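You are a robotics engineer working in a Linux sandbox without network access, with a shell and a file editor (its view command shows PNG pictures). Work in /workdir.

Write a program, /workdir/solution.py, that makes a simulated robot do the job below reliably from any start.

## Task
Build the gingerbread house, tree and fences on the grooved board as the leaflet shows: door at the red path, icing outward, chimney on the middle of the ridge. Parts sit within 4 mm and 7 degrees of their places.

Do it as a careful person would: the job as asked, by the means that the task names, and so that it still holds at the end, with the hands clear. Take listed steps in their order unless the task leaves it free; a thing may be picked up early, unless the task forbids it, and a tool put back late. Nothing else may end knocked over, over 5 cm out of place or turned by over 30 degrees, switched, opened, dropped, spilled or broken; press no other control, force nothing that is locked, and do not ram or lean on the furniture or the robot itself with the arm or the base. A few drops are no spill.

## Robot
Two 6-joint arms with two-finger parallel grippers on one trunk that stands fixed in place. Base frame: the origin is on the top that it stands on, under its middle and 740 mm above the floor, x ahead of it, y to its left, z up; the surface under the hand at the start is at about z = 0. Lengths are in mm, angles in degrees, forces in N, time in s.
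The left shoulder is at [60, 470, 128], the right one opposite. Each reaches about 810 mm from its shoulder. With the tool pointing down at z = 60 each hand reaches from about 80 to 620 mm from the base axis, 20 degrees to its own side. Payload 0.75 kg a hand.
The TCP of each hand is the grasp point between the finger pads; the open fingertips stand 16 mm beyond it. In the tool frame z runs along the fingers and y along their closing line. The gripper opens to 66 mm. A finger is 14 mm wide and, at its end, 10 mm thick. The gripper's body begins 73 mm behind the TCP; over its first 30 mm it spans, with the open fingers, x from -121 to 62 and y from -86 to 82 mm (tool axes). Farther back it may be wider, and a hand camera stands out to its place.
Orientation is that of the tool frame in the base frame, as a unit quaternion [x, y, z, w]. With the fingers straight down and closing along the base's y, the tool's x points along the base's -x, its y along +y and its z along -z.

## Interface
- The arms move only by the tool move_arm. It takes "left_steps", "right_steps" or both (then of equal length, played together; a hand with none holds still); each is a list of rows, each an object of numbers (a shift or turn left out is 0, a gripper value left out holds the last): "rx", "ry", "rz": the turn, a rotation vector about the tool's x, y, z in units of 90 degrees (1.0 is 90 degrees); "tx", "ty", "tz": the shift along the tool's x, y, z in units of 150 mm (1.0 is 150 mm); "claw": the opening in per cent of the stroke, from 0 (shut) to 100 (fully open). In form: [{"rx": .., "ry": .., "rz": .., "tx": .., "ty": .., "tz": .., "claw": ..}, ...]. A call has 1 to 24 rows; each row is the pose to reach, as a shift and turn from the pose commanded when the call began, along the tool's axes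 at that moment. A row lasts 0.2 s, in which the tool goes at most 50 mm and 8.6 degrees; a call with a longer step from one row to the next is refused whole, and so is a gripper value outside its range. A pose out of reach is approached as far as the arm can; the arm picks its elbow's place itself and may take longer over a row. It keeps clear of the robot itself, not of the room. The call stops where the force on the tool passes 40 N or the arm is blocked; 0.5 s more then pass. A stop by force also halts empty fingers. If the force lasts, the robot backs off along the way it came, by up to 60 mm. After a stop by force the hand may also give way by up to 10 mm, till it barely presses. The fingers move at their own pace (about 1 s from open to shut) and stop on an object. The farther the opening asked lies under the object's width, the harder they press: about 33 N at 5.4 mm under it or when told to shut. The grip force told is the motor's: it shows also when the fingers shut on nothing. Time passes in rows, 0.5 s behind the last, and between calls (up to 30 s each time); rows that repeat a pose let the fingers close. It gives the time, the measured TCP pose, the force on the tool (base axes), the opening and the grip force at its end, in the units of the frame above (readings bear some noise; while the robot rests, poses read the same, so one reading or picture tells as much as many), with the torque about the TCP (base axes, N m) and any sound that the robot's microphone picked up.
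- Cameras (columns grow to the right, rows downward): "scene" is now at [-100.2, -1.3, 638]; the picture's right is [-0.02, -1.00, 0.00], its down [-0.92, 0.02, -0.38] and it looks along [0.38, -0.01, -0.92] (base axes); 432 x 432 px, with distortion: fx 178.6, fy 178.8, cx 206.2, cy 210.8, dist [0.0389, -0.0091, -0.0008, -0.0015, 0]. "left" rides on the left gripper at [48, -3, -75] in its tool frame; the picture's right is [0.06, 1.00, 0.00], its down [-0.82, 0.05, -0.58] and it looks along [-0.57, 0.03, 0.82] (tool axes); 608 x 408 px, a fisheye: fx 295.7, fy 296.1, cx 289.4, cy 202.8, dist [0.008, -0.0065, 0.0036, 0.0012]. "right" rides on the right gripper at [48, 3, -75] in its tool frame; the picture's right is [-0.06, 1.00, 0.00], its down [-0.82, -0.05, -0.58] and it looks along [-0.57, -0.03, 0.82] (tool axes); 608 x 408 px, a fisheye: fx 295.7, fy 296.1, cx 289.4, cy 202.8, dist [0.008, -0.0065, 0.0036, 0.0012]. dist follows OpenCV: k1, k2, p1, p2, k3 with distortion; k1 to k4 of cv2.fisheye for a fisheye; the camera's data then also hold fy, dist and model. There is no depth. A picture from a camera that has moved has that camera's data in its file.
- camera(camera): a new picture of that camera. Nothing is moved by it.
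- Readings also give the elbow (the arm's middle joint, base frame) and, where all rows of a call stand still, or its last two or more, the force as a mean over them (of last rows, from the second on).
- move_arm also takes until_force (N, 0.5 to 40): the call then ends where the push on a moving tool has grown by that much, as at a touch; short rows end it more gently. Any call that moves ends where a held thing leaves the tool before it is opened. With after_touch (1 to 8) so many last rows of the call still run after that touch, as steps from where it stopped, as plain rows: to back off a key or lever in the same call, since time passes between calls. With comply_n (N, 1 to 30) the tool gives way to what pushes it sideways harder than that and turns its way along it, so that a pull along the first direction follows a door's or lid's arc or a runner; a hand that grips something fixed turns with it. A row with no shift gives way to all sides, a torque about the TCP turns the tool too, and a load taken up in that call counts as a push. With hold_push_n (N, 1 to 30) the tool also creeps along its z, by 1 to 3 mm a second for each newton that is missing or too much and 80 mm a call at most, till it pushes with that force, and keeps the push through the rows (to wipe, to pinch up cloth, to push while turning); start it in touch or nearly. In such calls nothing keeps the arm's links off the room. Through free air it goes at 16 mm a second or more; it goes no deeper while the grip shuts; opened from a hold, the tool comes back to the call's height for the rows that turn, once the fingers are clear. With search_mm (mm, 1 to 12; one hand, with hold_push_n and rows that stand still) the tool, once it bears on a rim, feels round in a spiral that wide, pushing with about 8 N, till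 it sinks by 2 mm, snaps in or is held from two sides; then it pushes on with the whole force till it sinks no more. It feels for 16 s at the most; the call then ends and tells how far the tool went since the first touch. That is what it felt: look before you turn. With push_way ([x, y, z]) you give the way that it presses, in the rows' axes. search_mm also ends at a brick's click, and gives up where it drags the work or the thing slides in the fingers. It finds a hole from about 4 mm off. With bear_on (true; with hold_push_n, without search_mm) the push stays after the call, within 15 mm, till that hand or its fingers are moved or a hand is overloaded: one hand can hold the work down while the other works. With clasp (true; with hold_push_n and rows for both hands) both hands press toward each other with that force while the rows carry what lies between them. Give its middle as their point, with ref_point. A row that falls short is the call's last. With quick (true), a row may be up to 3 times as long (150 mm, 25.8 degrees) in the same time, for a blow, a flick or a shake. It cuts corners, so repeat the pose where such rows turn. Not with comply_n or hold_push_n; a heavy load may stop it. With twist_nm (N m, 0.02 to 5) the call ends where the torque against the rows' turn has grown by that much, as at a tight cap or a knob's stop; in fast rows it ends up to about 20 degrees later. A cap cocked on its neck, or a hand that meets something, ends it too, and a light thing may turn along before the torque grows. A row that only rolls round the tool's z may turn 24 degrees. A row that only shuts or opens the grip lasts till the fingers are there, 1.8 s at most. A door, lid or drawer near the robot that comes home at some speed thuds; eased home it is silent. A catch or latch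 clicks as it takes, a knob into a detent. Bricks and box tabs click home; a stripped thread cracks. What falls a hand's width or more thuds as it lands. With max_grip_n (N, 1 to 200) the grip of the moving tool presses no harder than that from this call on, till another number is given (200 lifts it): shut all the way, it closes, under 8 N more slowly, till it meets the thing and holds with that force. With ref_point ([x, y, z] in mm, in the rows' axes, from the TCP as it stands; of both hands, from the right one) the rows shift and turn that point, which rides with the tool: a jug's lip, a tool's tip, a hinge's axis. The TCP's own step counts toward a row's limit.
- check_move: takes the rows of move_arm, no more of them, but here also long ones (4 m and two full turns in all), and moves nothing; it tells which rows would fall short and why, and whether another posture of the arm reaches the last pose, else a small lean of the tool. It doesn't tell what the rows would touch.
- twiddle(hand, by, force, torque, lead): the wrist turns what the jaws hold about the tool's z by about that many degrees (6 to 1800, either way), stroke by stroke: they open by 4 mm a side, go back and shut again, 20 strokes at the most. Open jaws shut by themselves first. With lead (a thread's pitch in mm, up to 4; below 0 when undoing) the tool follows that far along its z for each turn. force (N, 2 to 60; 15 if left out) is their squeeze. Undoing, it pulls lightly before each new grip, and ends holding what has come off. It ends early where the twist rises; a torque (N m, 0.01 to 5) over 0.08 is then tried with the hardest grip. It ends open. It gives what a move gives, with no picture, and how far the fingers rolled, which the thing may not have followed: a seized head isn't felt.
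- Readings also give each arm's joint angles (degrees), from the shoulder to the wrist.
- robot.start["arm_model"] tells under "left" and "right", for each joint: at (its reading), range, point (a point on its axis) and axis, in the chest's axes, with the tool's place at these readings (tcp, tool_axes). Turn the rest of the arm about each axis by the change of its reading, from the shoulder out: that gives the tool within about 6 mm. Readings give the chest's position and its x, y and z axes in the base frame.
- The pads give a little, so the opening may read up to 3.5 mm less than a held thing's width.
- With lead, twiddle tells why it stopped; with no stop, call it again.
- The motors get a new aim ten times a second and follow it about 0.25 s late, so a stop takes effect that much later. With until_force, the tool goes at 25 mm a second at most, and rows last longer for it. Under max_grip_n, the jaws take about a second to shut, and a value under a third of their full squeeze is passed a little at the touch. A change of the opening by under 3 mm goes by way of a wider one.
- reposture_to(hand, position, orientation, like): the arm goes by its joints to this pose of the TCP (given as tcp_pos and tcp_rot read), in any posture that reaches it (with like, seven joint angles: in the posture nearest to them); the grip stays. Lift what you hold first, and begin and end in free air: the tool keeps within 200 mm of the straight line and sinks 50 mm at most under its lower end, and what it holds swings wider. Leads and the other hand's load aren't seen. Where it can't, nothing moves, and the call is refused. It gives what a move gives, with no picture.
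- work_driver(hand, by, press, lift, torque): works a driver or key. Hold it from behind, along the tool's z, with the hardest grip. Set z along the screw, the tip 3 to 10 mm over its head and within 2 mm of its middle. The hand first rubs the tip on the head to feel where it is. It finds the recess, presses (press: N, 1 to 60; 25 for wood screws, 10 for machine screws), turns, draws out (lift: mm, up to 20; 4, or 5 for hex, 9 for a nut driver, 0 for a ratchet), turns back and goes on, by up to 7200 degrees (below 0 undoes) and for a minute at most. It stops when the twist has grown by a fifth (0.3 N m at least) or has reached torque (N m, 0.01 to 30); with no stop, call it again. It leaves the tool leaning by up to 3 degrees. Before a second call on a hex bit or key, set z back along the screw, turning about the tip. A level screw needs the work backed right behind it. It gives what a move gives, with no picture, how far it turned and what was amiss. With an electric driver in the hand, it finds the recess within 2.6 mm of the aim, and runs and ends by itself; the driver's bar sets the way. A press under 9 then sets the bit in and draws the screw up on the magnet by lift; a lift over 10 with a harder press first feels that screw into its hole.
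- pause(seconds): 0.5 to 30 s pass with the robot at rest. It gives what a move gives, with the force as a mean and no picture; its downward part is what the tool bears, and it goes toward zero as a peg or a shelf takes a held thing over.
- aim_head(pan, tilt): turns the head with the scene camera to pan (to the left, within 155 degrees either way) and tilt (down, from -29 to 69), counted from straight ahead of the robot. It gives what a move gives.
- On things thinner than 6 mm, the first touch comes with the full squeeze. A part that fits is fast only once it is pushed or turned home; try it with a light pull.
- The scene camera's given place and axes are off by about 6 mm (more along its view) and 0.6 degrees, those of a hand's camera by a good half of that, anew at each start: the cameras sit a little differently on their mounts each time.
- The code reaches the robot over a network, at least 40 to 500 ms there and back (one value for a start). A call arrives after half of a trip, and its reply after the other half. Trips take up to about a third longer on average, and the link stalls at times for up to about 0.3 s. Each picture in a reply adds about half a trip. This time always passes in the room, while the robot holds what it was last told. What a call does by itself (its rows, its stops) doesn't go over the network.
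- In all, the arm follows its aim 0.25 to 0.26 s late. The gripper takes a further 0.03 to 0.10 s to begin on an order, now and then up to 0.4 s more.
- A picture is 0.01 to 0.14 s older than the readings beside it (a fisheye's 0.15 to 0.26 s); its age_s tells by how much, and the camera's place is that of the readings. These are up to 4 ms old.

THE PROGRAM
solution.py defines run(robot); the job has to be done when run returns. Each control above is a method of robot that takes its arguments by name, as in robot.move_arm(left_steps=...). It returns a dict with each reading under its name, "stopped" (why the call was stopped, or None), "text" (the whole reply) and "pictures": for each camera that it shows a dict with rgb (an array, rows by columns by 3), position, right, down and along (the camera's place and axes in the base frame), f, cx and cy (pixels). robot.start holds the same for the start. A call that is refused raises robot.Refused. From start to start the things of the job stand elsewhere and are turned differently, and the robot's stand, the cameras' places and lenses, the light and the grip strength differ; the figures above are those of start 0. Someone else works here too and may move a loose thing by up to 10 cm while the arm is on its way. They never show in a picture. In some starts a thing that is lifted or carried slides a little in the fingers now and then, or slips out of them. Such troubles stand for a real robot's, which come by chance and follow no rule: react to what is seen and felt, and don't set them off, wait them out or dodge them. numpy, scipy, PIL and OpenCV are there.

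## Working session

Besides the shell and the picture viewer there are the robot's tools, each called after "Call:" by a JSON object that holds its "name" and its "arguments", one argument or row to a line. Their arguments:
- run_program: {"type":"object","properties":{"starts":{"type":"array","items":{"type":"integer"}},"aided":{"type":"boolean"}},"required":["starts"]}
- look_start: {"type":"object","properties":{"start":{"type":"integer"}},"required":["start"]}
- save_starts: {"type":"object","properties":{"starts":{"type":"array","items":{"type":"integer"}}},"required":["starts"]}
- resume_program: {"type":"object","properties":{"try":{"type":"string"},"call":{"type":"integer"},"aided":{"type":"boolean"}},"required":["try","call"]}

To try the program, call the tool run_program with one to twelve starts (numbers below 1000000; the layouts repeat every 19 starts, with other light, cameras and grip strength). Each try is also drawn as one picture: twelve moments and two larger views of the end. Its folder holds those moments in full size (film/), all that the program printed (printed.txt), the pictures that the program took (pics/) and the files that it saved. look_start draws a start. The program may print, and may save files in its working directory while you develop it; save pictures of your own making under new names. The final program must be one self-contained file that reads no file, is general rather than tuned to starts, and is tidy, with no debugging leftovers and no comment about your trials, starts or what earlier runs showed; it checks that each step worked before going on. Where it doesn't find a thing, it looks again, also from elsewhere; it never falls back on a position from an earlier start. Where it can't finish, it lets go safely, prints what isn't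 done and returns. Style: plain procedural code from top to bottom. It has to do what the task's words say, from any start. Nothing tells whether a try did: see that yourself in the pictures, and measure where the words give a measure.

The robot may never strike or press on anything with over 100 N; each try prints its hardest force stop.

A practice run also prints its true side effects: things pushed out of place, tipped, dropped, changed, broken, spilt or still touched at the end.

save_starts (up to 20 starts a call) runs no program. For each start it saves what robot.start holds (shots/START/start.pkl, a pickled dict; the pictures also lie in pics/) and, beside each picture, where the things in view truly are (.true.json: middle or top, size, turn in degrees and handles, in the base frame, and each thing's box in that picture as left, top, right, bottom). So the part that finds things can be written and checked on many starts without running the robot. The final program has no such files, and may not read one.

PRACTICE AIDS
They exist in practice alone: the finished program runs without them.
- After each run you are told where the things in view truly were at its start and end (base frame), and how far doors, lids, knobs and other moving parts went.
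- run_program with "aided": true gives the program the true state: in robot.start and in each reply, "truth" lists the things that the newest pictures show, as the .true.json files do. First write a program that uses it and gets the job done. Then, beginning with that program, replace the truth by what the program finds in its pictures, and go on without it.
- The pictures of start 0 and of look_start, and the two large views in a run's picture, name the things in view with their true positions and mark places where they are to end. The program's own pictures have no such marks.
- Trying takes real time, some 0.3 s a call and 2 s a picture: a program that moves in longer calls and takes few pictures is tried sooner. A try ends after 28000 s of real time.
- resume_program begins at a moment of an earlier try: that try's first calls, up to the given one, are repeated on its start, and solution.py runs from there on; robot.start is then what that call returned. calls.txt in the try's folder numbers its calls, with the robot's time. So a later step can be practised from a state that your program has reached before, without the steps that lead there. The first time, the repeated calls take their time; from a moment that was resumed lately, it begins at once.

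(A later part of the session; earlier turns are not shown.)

```bash
cd /workdir && cat src/f_planning.py src/g_kit.py
```

```text
# ---------------------------------------------------------------- planning: room, ways and viewpoints

ROOM = np.array([(-150, -610, 0), (660, 610, 900)], float)
LINK_RADIUS, ARM_GAP = 45.0, 9.0
BODY_POINTS = np.vstack([surface_points(prism(rectangle(a[0], b[0], a[1], b[1]), a[2], b[2], "white"), 9)
                         for a, b in BODY])
BODY_CORNERS = np.vstack([corners(box) for box in BODY])
# The camera's mast and the arms' feet, as balls.
FIXTURES = np.vstack([np.linspace((0, 0, 20, 55), (0, 0, 0, 55), 3), np.linspace((0, 0, 0, 32), (-225, 0, 660, 32), 90),
                      *(np.linspace((60, y, -10, 115), (60, y, 90, 70), 6) for y in (470, -470))])


DICE = dict(source=np.random.default_rng(0), spread=0.0)


def whim(count):
    """Random extra costs, so that what is tried after a trouble differs from what has failed."""
    return DICE["spread"] * DICE["source"].random(count)


def held_by(hand):
    return [name for name, n in WORLD.items() if n["shape"] and hand in lineage(WORLD, name)]


@functools.cache
def hand_points(opening):
    return np.vstack([BODY_POINTS, *finger_boxes(opening)])


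def arm_cloud(arm, q, opening):
    """An arm as balls: rows of x, y, z and radius."""
    T, pivots, _ = chain(arm, q + bend(arm, q))
    hand = apply(T, hand_points(round(opening)))
    links = np.vstack([np.linspace(pivots[a], pivots[b], 12) for a, b in ((1, 2), (2, 4))])
    return np.vstack([np.c_[hand, np.full(len(hand), 3.0)], np.c_[links, np.full(len(links), LINK_RADIUS)]])


def doubt(name):
    return WORLD[lineage(WORLD, name)[-1]].get("doubt", 0)


def thing_cloud(without=()):
    """The things as balls; what is known only roughly is made larger."""
    return np.vstack([FIXTURES] + [np.insert(apply(placed_at(WORLD, name), n["shape"]["points"]), 3, doubt(name), 1)
                                   for name, n in WORLD.items() if n["shape"] and name not in without])


def surroundings(arm):
    other = ARMS[arm["other"]]
    balls = arm_cloud(other, other["q"], other["opening"]) + (0, 0, 0, ARM_GAP)
    return np.vstack([thing_cloud(held_by(arm["hand"])), balls])


def hand_room(T, opening, cloud):
    """The gap between a hand at T and the balls of the cloud, the table and the room's bounds."""
    near = cloud[length(cloud[:, :3] - apply(T, (-20, 0, -90))) < 200 + cloud[:, 3]]
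    tips = corners(((-6.5, -opening / 2 - 8, 16), (6.5, opening / 2 + 8, 16)))
    outer = apply(T, np.vstack([BODY_CORNERS, tips]))
    return min((hand_distance(apply(inv(T), near[:, :3]), opening) - near[:, 3]).min(initial=65),
               (outer - ROOM[0]).min(), (ROOM[1] - outer).min())


def link_room(pivots, cloud):
    upper = pivots[2] - pivots[1]
    crook = pivots[2] - UPPER_ARM[0] * unit(cross(cross(upper, pivots[4] - pivots[2]), upper))
    gaps = [pivots[4, 2] - LINK_RADIUS, (np.array([crook, pivots[2]]) - ROOM[0]).min() - 25,
            (ROOM[1] - np.array([crook, pivots[2]])).min() - 25]
    for a, b in ((0.35 * pivots[1] + 0.65 * pivots[2], pivots[2]), (pivots[2], pivots[4])):
        along = ((cloud[:, :3] - a) @ (b - a) / length(b - a) ** 2).clip(0, 1)
        gaps.append((length(cloud[:, :3] - a - along[:, None] * (b - a)) - cloud[:, 3]).min() - LINK_RADIUS)
    return min(gaps)


def arm_room(arm, q, opening, cloud):
    """The gap between the arm, with what it holds, and the cloud."""
    T, pivots, _ = chain(arm, q + bend(arm, q))
    gaps = [hand_room(T, opening, cloud), link_room(pivots, cloud)]
    for name in held_by(arm["hand"]):
        at, box = T @ inv(WORLD[arm["hand"]]["T"]) @ placed_at(WORLD, name), WORLD[name]["shape"]["box"]
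        gaps += [(box_distance(box, apply(inv(at), cloud[:, :3])) - cloud[:, 3]).min(), apply(at, corners(box))[:, 2].min()]
    return min(gaps)


def sweep(arm, a, b):
    """About how far any part of the hand or its load goes between two postures."""
    poses = [chain(arm, q)[0] for q in np.linspace(a, b, 3)]
    return sum(np.dot(gap(A, B), (1, 2.2)) for A, B in zip(poses, poses[1:])) + abs(a - b).max()


def detours(arm, start, goal, at_random):
    """Postures that a way may lead through: back from its ends, over its line, toward the shoulder, and anywhere."""
    for end, back in itertools.product((start, goal), (50, 110)):
        yield joints_for(arm, true_tool(arm, end) @ shift(z=-back))
    for share, rise, pull in itertools.product((0, 0.25, 0.5, 0.75, 1), (0, 30, 70, 120, 180), (0, 70, 160)):
        T = true_tool(arm, start + (goal - start) * share)
        if rise or pull:
            yield joints_for(arm, shift(*pull * unit((arm["shoulder"] - T[:3, 3]) * (1, 1, 0)) + (0, 0, rise)) @ T)
    for share in np.linspace(0, 1, 60 * at_random):
        yield start + (goal - start) * share + DICE["source"].normal(0, 15, 6)


def find_way(arm, goal, margin):
    """Postures that lead to the goal through free air, or None; near the ends the margin may be as small as there."""
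    cloud, start, opening = surroundings(arm), arm["q"], arm["opening"]
    ends = [(q, min(arm_room(arm, q, opening, cloud), margin) - 2.5) for q in (start, goal)]

    def spare(q):
        need = min([margin] + [room + 0.15 * sweep(arm, q, end) for end, room in ends])
        return arm_room(arm, q, opening, cloud) - need

    def passable(a, b):
        done, total = 0, sweep(arm, a, b) + 1e-6
        while done < total:
            room = spare(a + (b - a) * done / total)
            if room < 0:
                return False
            done += max(7, 1.5 * room)
        return True

    if ends[1][1] < -ARM_GAP:
        return None
    if passable(start, goal):
        return [goal]
    postures = [start, goal] + [q for q in detours(arm, start, goal, margin < 15) if leeway(q) > 0 and spare(q) > 0]
    costs = length((np.array(postures)[:, None] - postures) * (1, 1, 1, 0.7, 0.7, 0.3)) + 15
    costs[0, 1], checked = 0, set()
    for _ in range(400):
        before, way = dijkstra(costs, indices=0, return_predecessors=True)[1], [1]
        if before[1] < 0:
            break
        while way[0]:
            way.insert(0, before[way[0]])
        for a, b in zip(way, way[1:]):
            if (a, b) not in checked and not passable(postures[a], postures[b]):
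                costs[a, b] = costs[b, a] = 0
                break
            checked.add((a, b))
        else:
            return [postures[i] for i in way[1:]]
    return None


def travel(arm, goal, opening=None):
    """Goes to a posture through free air, with the fingers at their narrower; the other arm makes way if it can."""
    other, margin = ARMS[arm["other"]], 22 if len(arm["sightings"]) > 1 else 50
    if opening and opening < arm["opening"] - 2:
        set_opening(arm, opening)
    way = find_way(arm, goal, margin) or find_way(arm, goal, margin / 2)
    if not way and not held_by(other["hand"]):
        for q in find_way(other, rest_posture(other), 15) or []:
            glide(other, q)
        way = find_way(arm, goal, margin / 2)
    if not way:
        raise Trouble(f"there is no free way for the {arm['hand']} arm")
    for q in way:
        glide(arm, q)
    if opening and opening > arm["opening"] + 2:
        set_opening(arm, opening)


def go_to_rest(arm):
    if abs(arm["q"] - rest_posture(arm)).max() > 8:
        travel(arm, rest_posture(arm))


def arm_boxes(arm, q, opening):
    """The corners of boxes that enclose an arm, in the base frame."""
    T, pivots, _ = chain(arm, q + bend(arm, q))
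    boxes = [apply(T, box) for box in finger_boxes(opening) + [corners(box) for box in BODY]]
    balls = np.vstack([np.linspace(pivots[a], pivots[b], 7) for a, b in ((1, 2), (2, 4))])
    return boxes + [ball + corners(((-36,) * 3, (36,) * 3)) for ball in balls]


# Camera poses around a point: turn, height, distance, roll, and how far the point lies off the picture's middle.
STANDS = np.array(list(itertools.product(range(0, 360, 15), (22, 34, 46, 60, 78, 100), (190, 235, 290, 360),
                                         (-80, -40, 0, 40, 80), (8, 22))), float)
STAND_POSES = np.array([turn(z=a) @ turn(y=-b) @ shift(x=d) @ turn(y=-90) @ turn(z=-90 + r) @ turn(x=-off)
                        for a, b, d, r, off in STANDS])


def blank_view(arm, camera, opening, boxes):
    """What would be hidden in a picture from that place."""
    view = dict(pic=arm["lens"], range=lens_range(arm["lens"]))
    hide_boxes(view, finger_boxes(opening), inv(camera_mount(arm)), 7)
    hide_boxes(view, boxes, inv(camera), 5)
    return view


def viewpoints(arm, nodes, tracked, other, cloud, boxes, cost, count, margin=35):
    """Postures, best first, from which the arm's camera would see the tracked things, each with the error left.

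    cost(postures, stands, cameras) ranks the places; of each direction the best free one is tried.
    """
    name = tracked[0]
    cameras = shift(*apply(placed_at(nodes, name), nodes[name]["shape"]["box"].mean(0))) @ STAND_POSES
    postures = solve(arm, cameras @ inv(camera_mount(arm))) - arm["errors"][:6]
    costs = np.where(leeway(postures) > 4, cost(postures, STANDS, cameras) + 4 * whim(len(STANDS)), np.inf)
    found, tries = [], {}
    for i in np.argsort(costs)[:np.isfinite(costs).sum()]:
        direction = tuple(STANDS[i, :2])
        tries[direction] = tries.get(direction, 0) + 1
        if len(found) < count and tries[direction] < 7 and arm_room(arm, postures[i], STROKE, cloud) > margin:
            tries[direction] = 7
            scene = dict(nodes, eye=node(cameras[i], sigma=None if other == "eye" else HAND_SIGMA))
            error = foreseen_error(scene, blank_view(arm, cameras[i], STROKE, boxes), "eye", tracked, other)
            found.append((error, costs[i], postures[i]))
    return sorted(found, key=lambda item: item[0] + 0.08 * item[1])


# ---------------------------------------------------------------- planning: grasps and hand-overs
# A grasp is the tool's pose in the part's frame, the width that it closes on, and a cost.

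PAD = np.array(list(itertools.product((-5, 0, 5), (0,), (14, 8, 2.5, -4))), float)
FLIPS = (np.eye(4), turn(z=180))
PLAY, LEAST_PLAY, DRAW_BACK = 19.0, 8.0, 38.0


def edge_grasps(shape):
    """Grasps over a plate's edge, leaning in the plate's plane; the best ones hold on if the plate slides down."""
    slab, grasps, depths = shape["prisms"][0], [], np.arange(-110, 60, 2.0)
    middle = shape["points"][:, 2].mean()
    for tilt, across in itertools.product((0, 10, -10, 20, -20, 30, -30, 45, -45, 60, -60, 75, -75, 90, -90, 120, -120),
                                          range(-70, 71, 10)):
        line = shift(z=middle) @ turn(y=tilt) @ DOWN @ shift(x=across)
        pads = apply(line, PAD + np.outer(depths, (0, 0, 1))[:, None]).reshape(-1, 3)[:, [0, 2]]
        cover, *later = (inside_outline(slab, pads + (0, slip)).reshape(len(depths), -1).mean(1) for slip in (0, 10, 18))
        first = np.argmax(cover > 0.7)
        for k in (first, first + 3, first + 7, first + 11):
            if k < len(depths) and cover[k] > 0.7:
                T = line @ shift(z=depths[k])
                cost = 2 * (1 - cover[k]) + abs(apply(T, (0, 0, 8))[0]) / 40 + 2 * sum((1 - c[k]) ** 2 for c in later)
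                grasps += [dict(T=T @ flip, width=THICK, cost=cost) for flip in FLIPS]
    return grasps


def knob_grasps():
    """Grasps of a roof's knob with the fingertips; the hand's camera should face the icing."""
    knob = shift(0, -THICK / 2 - KNOB_HEIGHT / 2 - 3.5, KNOB_AT)
    return [dict(T=knob @ turn(y=roll) @ turn(x=lean) @ turn(z=90) @ DOWN @ FLIPS[flip] @ shift(z=-8),
                 width=2 * KNOB_RADIUS, cost=flip + ((lean - 30) / 25) ** 2 + (roll / 35) ** 2)
            for lean in (20, 25, 30, 35, 45, 60, 75, 90) for roll in (0, 15, -15, 30, -30, 45, -45) for flip in (0, 1)]


def block_grasps():
    """Grasps of the chimney, across its depth or its width."""
    return [dict(T=shift(z=height) @ turn(z=side) @ turn(y=tilt) @ DOWN @ flip @ shift(z=-back), width=width,
                 cost=side / 300 + back / 15 + abs(height - 38) / 20)
            for side, width in ((0, 23.6), (90, 38.0)) for tilt in range(-100, 101, 10) for flip in FLIPS
            for height in (24, 32, 38) for back in (2, 7, 10, 12)]


@functools.cache
def make_grasps(name):
    shape = MODELS[name]
    grasps = block_grasps() if name == "chimney" else edge_grasps(shape)
    if name == "roof":
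        grasps = knob_grasps() + [dict(grasp, cost=grasp["cost"] + 5) for grasp in grasps]
    return grasps


def grasp_room(T, opening, cloud, need=2.5):
    """The room round a hand at T and drawn back from there; a thinned cloud rules most places out."""
    room = hand_room(T, opening, cloud[::11])
    for back in (0, DRAW_BACK):
        room = min(room, hand_room(T @ shift(z=-back), opening, cloud)) if room > need else room
    return room


def station(name, grasps, T, lift, play):
    """A place where a part is taken or left, with what each grasp costs each arm there in reach."""
    tools, own = T @ np.array([grasp["T"] for grasp in grasps]), apply(T, WORLD[name]["shape"]["points"])
    cloud = np.vstack([thing_cloud([name]), np.c_[own, np.zeros(len(own))]])
    reach, least = {}, np.array([grasp.get("least", 3) for grasp in grasps])
    for hand, arm in ARMS.items():
        spare = np.min([leeway(solve(arm, U) - arm["errors"][:6])
                        for U in (tools, tools @ shift(z=-DRAW_BACK), shift(z=lift) @ tools)], 0)
        reach[hand] = np.where(spare > least, 2 * np.exp(-spare.clip(0) / 5) + 1.5 * (1 + tools[:, 2, 2]), np.inf)
    return dict(tools=tools, openings=[grasp["width"] + play for grasp in grasps], cloud=cloud, reach=reach, least=least,
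                near=cloud[length(cloud[:, :3] - T[:3, 3]) < 330])


def crowding(place, hand, i):
    """What a grasp costs at a station for lack of room."""
    need = 0.8 * place["least"][i]
    room = grasp_room(place["tools"][i], place["openings"][i], place["near"], need)
    if room < need or link_room(chain(ARMS[hand], solve(ARMS[hand], place["tools"][i]))[1], place["cloud"][::3]) < 10:
        return np.inf
    return 3 * np.exp(-room / 4)


def cheapest(hand, costs, places, most):
    """The (cost, number) of the best grasps that suit an arm at all these stations."""
    costs, found = costs + sum(place["reach"][hand] for place in places), []
    for i in np.argsort(costs)[:np.isfinite(costs).sum()]:
        cost, limit = costs[i], found[-1][0] if len(found) == most else np.inf
        for place in places:
            cost += crowding(place, hand, i) if cost < limit else 0
        if cost < limit:
            found = sorted(found + [(cost, i)])[:most]
    return found


MEETINGS = np.array([shift(x, y, z) @ turn(z=yaw) @ turn(x=lean) @ turn(y=tilt)
                     for x, y, z in itertools.product((230, 310), (-90, 0, 90), (260, 330))
                     for yaw in range(0, 360, 30) for lean in (0, 40, -40) for tilt in range(-90, 91, 15)])


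def hands_apart(given, taken):
    """The gap between two hands that hold the same part."""
    points = apply(inv(given["T"]) @ taken["T"], hand_points(round(taken["width"] + PLAY))[::3])
    return min(hand_distance(points, given["width"] + play).min() for play in (0, PLAY))


def meeting(name, giver, given, taker, taken):
    """A pose of the part in the air at which one hand can take it from the other, or None."""
    box = WORLD[name]["shape"]["box"]
    poses, cloud = MEETINGS @ shift(*-box.mean(0)), thing_cloud([name])[::3]
    postures = [solve(arm, poses @ grasp["T"] @ shift(z=-back)) - arm["errors"][:6]
                for arm, grasp in ((giver, given), (taker, taken)) for back in (0, DRAW_BACK)]
    spare = np.min([leeway(q) for q in postures], 0)
    scores = np.where(spare > 5, spare.clip(None, 18) + 15 * poses[:, 2, 2] + 8 * whim(len(poses)), -np.inf)
    for i in np.argsort(-scores)[:min(40, np.isfinite(scores).sum())]:
        pivots = chain(taker, postures[2][i])[1]
        if (min(hand_room(poses[i] @ grasp["T"], STROKE, cloud) for grasp in (given, taken)) > 35
                and (box_distance(box, apply(inv(poses[i]), cloud[:, :3])) - cloud[:, 3]).min() > 35
                and link_room(chain(giver, postures[0][i])[1], cloud) > 30
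                and link_room(pivots, np.vstack([cloud, arm_cloud(giver, postures[0][i], STROKE)])) > 30):
            return poses[i]
    return None


def plan_relay(name, grasps, givers, takers, least):
    """The best hand-over from one of the givers to one of the takers, each a (cost, hand, grasp's number, goal)."""
    knuckles = np.array([apply(grasp["T"], (0, 0, -35)) for grasp in grasps])
    pairs = [(0.3 * a[0] + b[0], length(knuckles[a[2]] - knuckles[b[2]]), a, b)
             for a in givers for b in takers if a[1] != b[1]]
    rated = [(cost + 2 + 6 * np.exp(-apart / 10), a, b)
             for cost, _, a, b in sorted(pairs, key=lambda pair: pair[0] - min(pair[1], 110) / 15)[:1000]
             for apart in [hands_apart(grasps[a[2]], grasps[b[2]])] if apart > least]
    for cost, (_, giver, i, _), (_, taker, j, goal) in sorted(rated)[:15]:
        place = meeting(name, ARMS[giver], grasps[i], ARMS[taker], grasps[j])
        if place is not None:
            return [dict(cost=cost, hand=giver, grasp=grasps[i], taken=grasps[j], meeting=place)]
    return []


def plan_carry(name, grasps, goals, lift, holding=None):
    """The hand and grasp that bring a part on: to a goal, or else to a meeting where the other hand takes it.

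    `holding` is the hand and the grasp that hold it already, if any.
    """
    grasps = grasps + ([holding[1]] if holding else [])
    costs, least = np.array([grasp["cost"] for grasp in grasps]) + whim(len(grasps)), 6 if holding else 11
    sources = [] if holding else [station(name, grasps, placed_at(WORLD, name), 30, PLAY)]
    firsts = {holding[0]: np.r_[np.full(len(grasps) - 1, np.inf), 0]} if holding else dict.fromkeys(HANDS, costs)
    targets = list(enumerate(station(name, grasps, goal, lift, LEAST_PLAY) for goal in goals))
    plans = [dict(cost=cost, hand=hand, grasp=grasps[i], goal=k) for hand, first in firsts.items()
             for k, target in targets for cost, i in cheapest(hand, first, [target] + sources, 1)]

    def wanting():
        return not plans or not holding and min(plan["cost"] for plan in plans) > 6

    if wanting():
        givers = [(cost, hand, i, None) for hand, first in firsts.items() for cost, i in cheapest(hand, first, sources, 400)]
        takers = [(cost, hand, j, k) for hand in HANDS for k, target in targets
                  for cost, j in cheapest(hand, costs, [target], 50)]
        plans += plan_relay(name, grasps, givers, takers, least)
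        if takers and wanting():  # taken by its side first, a part leaves its top free for the last grasp
            sideways = [(costs[j] + 2.5, hand, j, None) for hand in HANDS for j, grasp in enumerate(grasps)
                        if grasp["T"][2, 2] > -0.1]
            plans += plan_relay(name, grasps, sorted(givers)[:20], sideways, least)
    if not plans:
        raise Trouble(f"no grasp brings the {name} to its place")
    return min(plans, key=lambda plan: plan["cost"])
# ---------------------------------------------------------------- the kit

# How far a pose may be off what is believed, along and about its own axes.
LOOSE_SIGMA = np.array([3, 3, 1.5, 0.4, 0.4, 1.5])
UNCALIBRATED_SIGMA = np.array([15, 15, 15, 5, 5, 7.5])
SEATED_SIGMA = np.array([0.8, 0.4, 0.4, 1.2, 0.3, 0.3])
SETTLING_SIGMA = np.array([1.5, 1.5, 1.5, 2, 1.5, 1.5])
GRIP_SIGMA = np.array([3, 0.6, 3, 1, 4, 0.7])
KNOB_SIGMA = np.array([2, 1, 2, 3, 4, 3])
MEASURED_GRIP_SIGMA = np.array([0.8, 0.6, 0.8, 1, 0.9, 0.7])
HAND_SIGMA = np.array([2, 2, 2, 0.4, 0.4, 0.4])
# Where to start a fit anew if a part may have slid in the fingers, a thing been shoved or a hand strayed.
SLIDES = ((0, 0, 0, 0, 10, 0), (0, 0, 9, 0, 0, 0), (9, 0, 0, 0, 0, 0), (0, 0, 0, 0, 22, 0))
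SHOVES = ((11, 0, 0, 0, 0, 0), (0, 11, 0, 0, 0, 0))
STRAYS = ((0, 4, 0, 0, 0, 0), (0, 8, 0, 0, 0, 0))
HOUSE = shift(-40, 25, -14)
ROOF = shift(0, -60.4, 63.5) @ turn(x=SLOPE - 90) @ shift(y=-THICK / 2)
GABLES, WALLS, ROOFS = ("door gable", "window gable"), ("first wall", "second wall"), ("first roof", "second roof")
# How a part goes in: the height over its place at which it is clear of all, the heights at which it has to hit
# slots, the parts that guide it, and how far toward its back it is aimed.
INTO_GROOVE = (34, (14,), (), 0)
INTO_GABLES = (96, (71, 41.5), GABLES, 0.6)
INTO_TREE = (78, (56.2,), ("lower tree",), 0)
LAID_ON = (36, (0,), GABLES, 0)
CAUGHT = 38  # lower than this over its place, a part is held by the slots of those that guide it
# In the leaflet's order: the model, the rack and the place in it, the place on the board, and what comes on top.
Part = collections.namedtuple("Part", "model rack slot goal cover clear entries guides bias")
PARTS = {name: Part(*row) for name, *row in (
    ("door gable", "door gable", "wall rack", (0, 28, -12), HOUSE @ shift(y=-45), WALLS, *INTO_GROOVE),
    ("window gable", "window gable", "wall rack", (0, 84, -12), HOUSE @ turn(z=180) @ shift(y=-45), WALLS, *INTO_GROOVE),
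    ("first wall", "wall", "wall rack", (0, -28, -12), HOUSE @ turn(z=-90) @ shift(0, -42, 14), ROOFS, *INTO_GABLES),
    ("second wall", "wall", "wall rack", (0, -84, -12), HOUSE @ turn(z=90) @ shift(0, -42, 14), ROOFS, *INTO_GABLES),
    ("first roof", "roof", "roof rack", (-28, 26, -12), HOUSE @ turn(z=-90) @ ROOF, ("chimney",), *LAID_ON),
    ("second roof", "roof", "roof rack", (-28, 88, -12), HOUSE @ turn(z=90) @ ROOF, ("chimney",), *LAID_ON),
    ("chimney", "chimney", None, None, HOUSE @ shift(z=129.4), (), *LAID_ON),
    ("lower tree", "lower tree", "roof rack", (-50, -34, -12), shift(92, 35, -14), ("upper tree",), *INTO_GROOVE),
    ("upper tree", "upper tree", "roof rack", (50, -34, -8), shift(92, 35) @ turn(z=90), (), *INTO_TREE),
    ("first fence", "fence", "roof rack", (-50, -84, -12), shift(-100, -76, -14), (), *INTO_GROOVE),
    ("second fence", "fence", "roof rack", (50, -84, -12), shift(20, -76, -14), (), *INTO_GROOVE))}
RACKS = ("roof rack", "wall rack")
SAME_BOTH_WAYS = ("chimney", "upper tree")
# How the things that stand on the table may lie, and the colour by which they are sought.
LOOSE = {
    "board": ([shift(z=20)], "red"),
    "roof rack": ([shift(z=18)], "wood"),
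    "wall rack": ([shift(z=18)], "wood"),
    "leaflet": ([np.eye(4)], "plain"),
    "heap": ([np.eye(4)], "cloth"),
    "chimney": ([np.eye(4), shift(z=10.8) @ turn(x=88.8), shift(z=18) @ turn(y=88.8)], "ginger"),
}


def goals_of(name):
    return [PARTS[name].goal @ flip for flip in FLIPS[:1 + (name in SAME_BOTH_WAYS)]]
```

```bash
cd /workdir && cat src/h_looking.py dev/hooks.py
```

```text
# ---------------------------------------------------------------- looking

SCENE = {}
NOWHERE = shift(z=-5000)
ROUGH, STALE = 12, 1  # the doubt in a thing's place, in mm, if it was seen only from afar, or before a trouble
SIGHTINGS = 6
SEARCH_SPOTS = ((450, -380), (400, 0), (420, 350), (250, -300), (220, 250), (550, -130), (550, 170))
NEAR_SEARCH, WIDE_SEARCH = (8, 4, 2, 1.5), (15, 8, 4, 2, 1.5)  # pixels, in each round of a fit


def family(name):
    """A thing and all that stands on it."""
    return [other for other, n in WORLD.items() if n["shape"] and name in lineage(WORLD, other)]


def company(name, base):
    """A part and the family of the thing that it stands on or goes to."""
    return [name] + [other for other in family(base) if other != name]


def set_down(name, T, sigma=LOOSE_SIGMA):
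    """The nodes that make a thing stand loose at T."""
    spot = shift(*T[:2, 3])
    return {name + " spot": node(spot, sigma=sigma), name: node(inv(spot) @ T, name + " spot", WORLD[name]["shape"])}


def take_view(source):
    """A new picture of the scene's camera or a hand's, in which the arms are masked out."""
    own = ARMS.get(source)
    view = make_view(SCENE["robot"].camera(camera=source)["pictures"][source], (own or SCENE)["tint"])
    if own:
        WORLD[source + " eye"] = node(camera_mount(own), source)
    for arm in ARMS.values():
        if arm is own:
            hide_boxes(view, finger_boxes(arm["opening"]), inv(camera_mount(arm)), 7)
        else:
            hide_boxes(view, arm_boxes(arm, arm["q"], arm["opening"]), inv(placed_at(WORLD, source + " eye")), 5)
    return {source + " eye": view}


def likely_places(name, views):
    """Where a loose thing may stand, going by the colours in one picture; best first."""
    (eye, view), members = *views.items(), family(name)
    if name not in LOOSE:
        raise Trouble(f"the {name} is lost")
    if name == "leaflet":
        return [T for T, score in [hunt_leaflet(view, placed_at(WORLD, eye))] if score > 0.17]
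    pieces = [(WORLD[m]["shape"], inv(placed_at(WORLD, name)) @ placed_at(WORLD, m)) for m in members]
    known = solids({**WORLD, **{m: dict(WORLD[m], shape=None) for m in members}})
    found = hunt(view, placed_at(WORLD, eye), pieces, *LOOSE[name], known)
    return [T for gain, T in found if gain > max(0.03, found[0][0] / 2)]


def survey(names):
    """Finds things roughly in a picture of the scene's camera; what it does not show to have moved keeps its pose."""
    for arm in ARMS.values():
        go_to_rest(arm)
    views = take_view("scene")
    for name in names:
        places, middle = likely_places(name, views), WORLD[name]["shape"]["box"].mean(0)
        moved = all(length(apply(T, middle) - apply(placed_at(WORLD, name), middle)) > 20 for T in places[:3])
        if places and (moved or doubt(name) == ROUGH):
            WORLD.update(set_down(name, places[0]))
            WORLD[name + " spot"]["doubt"] = ROUGH


def agrees(nodes, tracked, share):
    """Whether that share of the edges was found: of a part that is named first, and of the rest."""
    counts = np.array([(nodes[name]["matched"], nodes[name]["shown"]) for name in tracked])
    return all(group[:, 0].sum() + 8 >= share * group[:, 1].sum() for group in np.split(counts, [tracked[0] in PARTS]))


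def best_fit(views, tracked, guesses, reaches, least, enough=0.8):
    """Fits from the present poses and, till enough of the edges bear a fit out, from each guess at some of them."""
    def matched(nodes):
        return sum(nodes[name]["matched"] for name in tracked)

    for name, n in WORLD.items():
        if name.endswith(" spot"):
            n["T"] = shift(*n["T"][:2, 3]) @ turn(z=heading(n["T"]))
        n["T"] = n.get("home", n["T"])
    best = fit(WORLD, views, tracked, reaches)
    for guess in guesses:
        if agrees(best, tracked, enough) and matched(best) >= least:
            break
        nodes = fit({**WORLD, **guess}, views, tracked, WIDE_SEARCH)
        best = nodes if matched(nodes) > matched(best) + 6 else best
    if not agrees(best, tracked, 0.6) or matched(best) < least:
        raise Unseen(f"the pictures don't show the {tracked[0]} where it should be")
    return best


def jiggled(name, steps):
    """Guesses at a node's pose, each off by one of the steps either way."""
    return [{name: dict(WORLD[name], T=WORLD[name]["T"] @ twist(sign * np.array(step)))}
            for step in steps for sign in (1, -1)]


def observe(arms, tracked, rivals=()):
    """Fits things to new pictures of the hands' cameras. The first hand's pose is taken as it is read.

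    Rivals are guesses that are as likely as the present poses.
    """
    first = arms[0]
    WORLD[first["hand"]], WORLD[first["other"]]["sigma"] = node(true_tool(first)), HAND_SIGMA
    views = {eye: view for arm in arms for eye, view in take_view(arm["hand"]).items()}
    links = {link for name in tracked for link in lineage(WORLD, name)}
    steps = {first["other"]: STRAYS, "grip": SLIDES, **{thing + " spot": SHOVES for thing in LOOSE}}
    guesses = [guess for link in steps if link in links for guess in jiggled(link, steps[link])]
    WORLD.update(best_fit(views, tracked, rivals or [{}] + guesses, NEAR_SEARCH, 0, np.inf if rivals else 0.8))


def move_to_view(arm, choices):
    """Goes to the first viewpoint that there is a way to; tells whether there was one."""
    for _, _, q in choices[:8]:
        if find_way(arm, q, 15):
            travel(arm, q, STROKE)
            return True
    return False


def aim_camera(arm, name, cost, margin=35):
    other = ARMS[arm["other"]]
    if not move_to_view(arm, viewpoints(arm, WORLD, [name], "eye", surroundings(arm),
                                        arm_boxes(other, other["q"], other["opening"]), cost, 8, margin)):
        raise Unseen(f"the {arm['hand']} hand finds no place to look at the {name} from")


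def refind(arm, name, sigma):
    """Fits a loose thing to a new picture of a hand's camera, searching all of the picture if need be."""
    views = take_view(arm["hand"])

    def guesses():
        yield from (set_down(name, T, sigma) for T in likely_places(name, views)[:5])

    WORLD[arm["hand"]], WORLD[name + " spot"]["sigma"] = node(true_tool(arm)), sigma
    nodes = best_fit(views, family(name), guesses(), WIDE_SEARCH, 25, np.inf if name in PARTS else 0.8)
    nodes[name + " spot"].update(sigma=LOOSE_SIGMA, doubt=0)
    return nodes


def sight_board(arm):
    """Looks at the board from a new posture and corrects both arms' errors by it."""
    seen = np.array([q for q, _, _ in arm["sightings"]] or [arm["q"] + 1000])

    def cost(postures, stands, cameras):
        novelty = length((postures[:, None] - seen) * (1, 1, 1, 0.7, 1, 0.4)).min(1).clip(None, 150)
        return np.where((stands[:, 1] > 40) & (stands[:, 2] > 200), -novelty / 8 - stands[:, 1] / 12, np.inf)

    aim_camera(arm, "board", cost, 55)
    nodes = refind(arm, "board", UNCALIBRATED_SIGMA)
    board, spot = placed_at(nodes, "board"), nodes["board spot"]
    to_board = np.kron(np.eye(2), nodes["board"]["T"][:3, :3].T)
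    doubt = np.linalg.inv(spot["information"] + 1e-3 * np.eye(6)) + np.diag([0.4] * 3 + [0.1] * 3) ** 2
    arm["sightings"].append((arm["q"], inv(placed_at(nodes, arm["hand"] + " eye")) @ board @ shift(z=-20),
                             np.linalg.cholesky(np.linalg.inv(to_board @ doubt @ to_board.T)).T))
    foot, misfit = adjust(list(ARMS.values()), shift(*board[:2, 3]) @ turn(z=heading(board)))
    WORLD.update(set_down("board", foot @ shift(z=20)), **{hand: node(true_tool(a)) for hand, a in ARMS.items()})
    if misfit > 2.5:
        for a in ARMS.values():
            a.update(sightings=[], errors=np.zeros(18))
        raise Trouble("the board was moved while it was being measured")


def calibrate():
    """Learns from views of the board how far the arms and the scene's camera are off their readings."""
    for arm in ARMS.values():
        while len(arm["sightings"]) < SIGHTINGS:
            sight_board(arm)
        go_to_rest(arm)
    nodes = {**WORLD, "board spot": dict(WORLD["board spot"], sigma=None),
             "scene eye": dict(WORLD["scene eye"], sigma=3 * HAND_SIGMA)}
    nodes = fit(nodes, take_view("scene"), ["board"], (6, 4, 2, 1.5))
    if agrees(nodes, ["board"], 0.55) and nodes["board"]["matched"] > 25:
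        WORLD["scene eye"] = node(nodes["scene eye"]["T"])


def free_arm_near(name):
    place = placed_at(WORLD, name)[:3, 3]
    return min(ARMS.values(), key=lambda arm: length(arm["shoulder"] - place) + 1000 * len(held_by(arm["hand"])))


def look_closely(name, height):
    arm, nearest = free_arm_near(name), 250 if doubt(name) == ROUGH else 0

    def cost(postures, stands, cameras):
        return np.where(stands[:, 2] > nearest, abs(postures - arm["q"]).max(1) / 20 + abs(stands[:, 1] - height) / 5, np.inf)

    if not holder():
        go_to_rest(ARMS[arm["other"]])
    aim_camera(arm, name, cost)
    WORLD.update(refind(arm, name, 2 * LOOSE_SIGMA if arm["sightings"] else UNCALIBRATED_SIGMA))


def find(name):
    """Fits a loose thing from near by: where it is believed to be, or else wherever a search of the table shows it."""
    def places():
        yield placed_at(WORLD, name)
        survey([name])
        yield placed_at(WORLD, name)
        yield from (shift(*spot) @ LOOSE[name][0][0] for spot in SEARCH_SPOTS)

    for T in places():
        if T[2, 3] > -100:
            known = doubt(name) == STALE
            WORLD.update(set_down(name, T))
            WORLD[name + " spot"]["doubt"] = STALE if known else ROUGH
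            try:
                look_closely(name, 58)
                if gap(T, placed_at(WORLD, name))[0] > 40 or name in PARTS:
                    look_closely(name, 78)
                return
            except Unseen:
                WORLD.update(set_down(name, NOWHERE))
    raise Unseen(f"the {name} is nowhere to be seen")
# ---- development logging (not part of the final program)
import time as _time, pickle as _pickle, os as _os, traceback as _tb
_LOG = open('log.txt', 'w'); _S = dict(t=0.0, n=0, calls=0, truth=None, t0=_time.process_time())
np.set_printoptions(suppress=True, linewidth=200, precision=1)
def _log(*a):
    print('[%d t%.0f c%.0f]' % (_S['calls'], _S['t'], _time.process_time() - _S['t0']), *a, file=_LOG, flush=True)
def _light(nodes):
    return {k: {**{a: b for a, b in n.items() if a != 'shape'}, 'shape': next((m for m, s in MODELS.items() if s is n['shape']), None)} for k, n in nodes.items()}
class _Robot:
    def __init__(s, r): s.r, s.start, s.Refused = r, r.start, r.Refused
    def __getattr__(s, k):
        def call(**kw):
            rep = getattr(s.r, k)(**kw); _S['calls'] += 1; _S['t'] = rep.get('t', _S['t'])
            if k == 'camera': _S.setdefault('pics', []).append(_S['calls'])
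            if rep.get('truth'): _S['truth'] = rep['truth']; _S.setdefault('truths', []).append((_S['calls'], rep['truth']))
            if rep.get('stopped'): _log('STOPPED', rep['stopped'], '|', rep['text'][:300].replace('\n', ' '))
            elif k != 'camera':
                extra = [l for l in rep['text'].split('\n') if any(w in l.lower() for w in ('sound', 'thud', 'short', 'crack', 'click', 'slid', 'slip'))]
                if extra:
                    _log('TEXT', extra); _pickle.dump(dict(kw=kw, rep={a: b for a, b in rep.items() if a != 'pictures'}, arms={h: {k: v for k, v in x.items() if k not in ('robot', 'lens')} for h, x in ARMS.items()}), open('text%04d.pkl' % _S['calls'], 'wb'))
            return rep
        return call
def _wrap(name, show=None, before=True):
    f = globals()[name]
    def g(*a, **k):
        args = ' '.join(x['hand'] if isinstance(x, dict) and 'side' in x else x for x in a if isinstance(x, str) or isinstance(x, dict) and 'side' in x)
        if before: _log(name, args)
        try: r = f(*a, **k)
        except Trouble as e:
            if not getattr(e, 'logged', 0): _log('TROUBLE in', name, args, ':', e); e.logged = 1
            raise
        if show: _log(' ', name, args, '->', show(r, *a))
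        return r
    globals()[name] = g
_best_fit, _fit = best_fit, fit
def fit(*a, **k):
    r = _fit(*a, **k); _S.setdefault('fits', []).append(r); return r
def best_fit(views, tracked, *a, **k):
    _S['n'] += 1; _S['fits'] = []; r = None
    try:
        r = _best_fit(views, tracked, *a, **k); return r
    finally:
        n = r or _S['fits'][0]
        moved = {k: untwist(inv(WORLD[k]['T']) @ n[k]['T']) for k in n if k in WORLD and (k in ('grip', 'left', 'right') or k.endswith('spot') or k == tracked[0])}
        _log('  fit#%d' % _S['n'], 'OK' if r else 'FAIL', 'x%d' % len(_S['fits']), '+'.join(v[0] for v in views), ' '.join('%s %d/%d' % (''.join(w[:2] for w in k.split()), n[k]['matched'], n[k]['shown']) for k in tracked),
             '|', ' '.join('%s%s' % (k, v) for k, v in moved.items() if abs(v).max() > 0.05))
        _pickle.dump(dict(before=_light(WORLD), after=_light(n), tracked=tracked, truth=_S['truth'], calls=dict(zip(views, _S['pics'][-len(views):])),
                          ranges={k: cv2.imencode('.png', v['range'].astype('u2'))[1] for k, v in views.items()}, tints={h: a['tint'] for h, a in ARMS.items()}), open('fit%03d.pkl' % _S['n'], 'wb'))
for _n in ('pick', 'hand_over', 'place', 'look_closely', 'calibrate', 'let_go', 'retreat', 'recover', 'find', 'check_on', 'check_grip', 'inspect', 'give_up', 'unseat', 'press_home'):
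    if _n in globals(): _wrap(_n)
_wrap('survey', lambda r, names: ' '.join('%s %s %.0f' % (n, placed_at(WORLD, n)[:2, 3].round(), heading(placed_at(WORLD, n))) for n in names), False)
_wrap('adjust', lambda r, *a: 'misfit %.2f board %s %.1f' % (r[1], r[0][:2, 3], heading(r[0])), False)
_mis = misplacement
def misplacement(n):
    r = _mis(n); s = '%s %.1f mm %.1f deg %s drift %s' % (n, *r, offset_of(n), untwist(inv(placed_at(WORLD, 'board') @ nearest_goal(n)) @ aim_of(n, nearest_goal(n)))[:3])
    if s != _S.get('mis'): _log('  misplacement', s)
    _S['mis'] = s
    return r
_wrap('viewpoints', lambda r, *a: [(round(float(e), 2), round(float(c), 1)) for e, c, q in r[:3]], False)
_wrap('plan_carry', lambda r, *a: '%s cost %.1f %s tcp %s z %s' % (r['hand'], r['cost'], 'goal' if 'goal' in r else 'relay', r['grasp']['T'][:3, 3], r['grasp']['T'][:3, 2]), False)
_settle = settle
def settle(*a):
    c = _S['calls']; r = _settle(*a)
    if _S['calls'] > c: _log('    settle %.1f in %d' % (r, _S['calls'] - c))
    return r
_rock = rock
def rock(arm): _S['rocks'] = _S.get('rocks', 0) + 1; _rock(arm)
_wrap('sink', lambda r, arm, n, T, *a: '%s %s rocks %d' % (r, untwist(inv(T @ in_hand(n)) @ true_tool(arm) @ in_hand(n)), _S.pop('rocks', 0)), False)
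_wrap('watch_place', lambda r, *a: len(r), False)
_wrap('set_opening', lambda r, arm, o: '%.1f reads %.1f' % (o, arm['opening']), False)
def print(*a, _p=print, **k):
    if 'file' in k: return _p(*a, **k)
    _log('PRINT', *a, *([' < '.join(f.name for f in _tb.extract_tb(a[0].__traceback__)[::-1] if f.name not in ('g', 'call', '_answer'))] if isinstance(a[0], Exception) else []))
    if not isinstance(a[0], Exception): _p(*a)
_carry_on = carry_on
def carry_on(name, *a):
    _pickle.dump(dict(world=_light(WORLD), arms={h: {k: v for k, v in x.items() if k not in ('robot', 'lens')} for h, x in ARMS.items()}, calls=_S['calls']), open('state%04d.pkl' % _S['calls'], 'wb'))
    return _carry_on(name, *a)
_run = run
def run(robot):
    try: _run(_Robot(robot)); _S['r'] = robot.camera(camera='scene'); _S.setdefault('truths', []).append((_S['calls'] + 1, _S['r'].get('truth')))
    except Exception as e:
        _log('CRASH', repr(e), ' < '.join('%s:%d' % (f.name, f.lineno) for f in _tb.extract_tb(e.__traceback__)[::-1] if f.name != 'g')); print('CRASH', repr(e))
        _pickle.dump(dict(world=_light(WORLD), arms={h: {k: v for k, v in x.items() if k not in ('robot', 'lens')} for h, x in ARMS.items()}, calls=_S['calls']), open('state_end.pkl', 'wb'))
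    _log('END', *(a['errors'][:6] for h, a in ARMS.items())); _pickle.dump(_S.get('truths'), open('truths.pkl', 'wb'))
```

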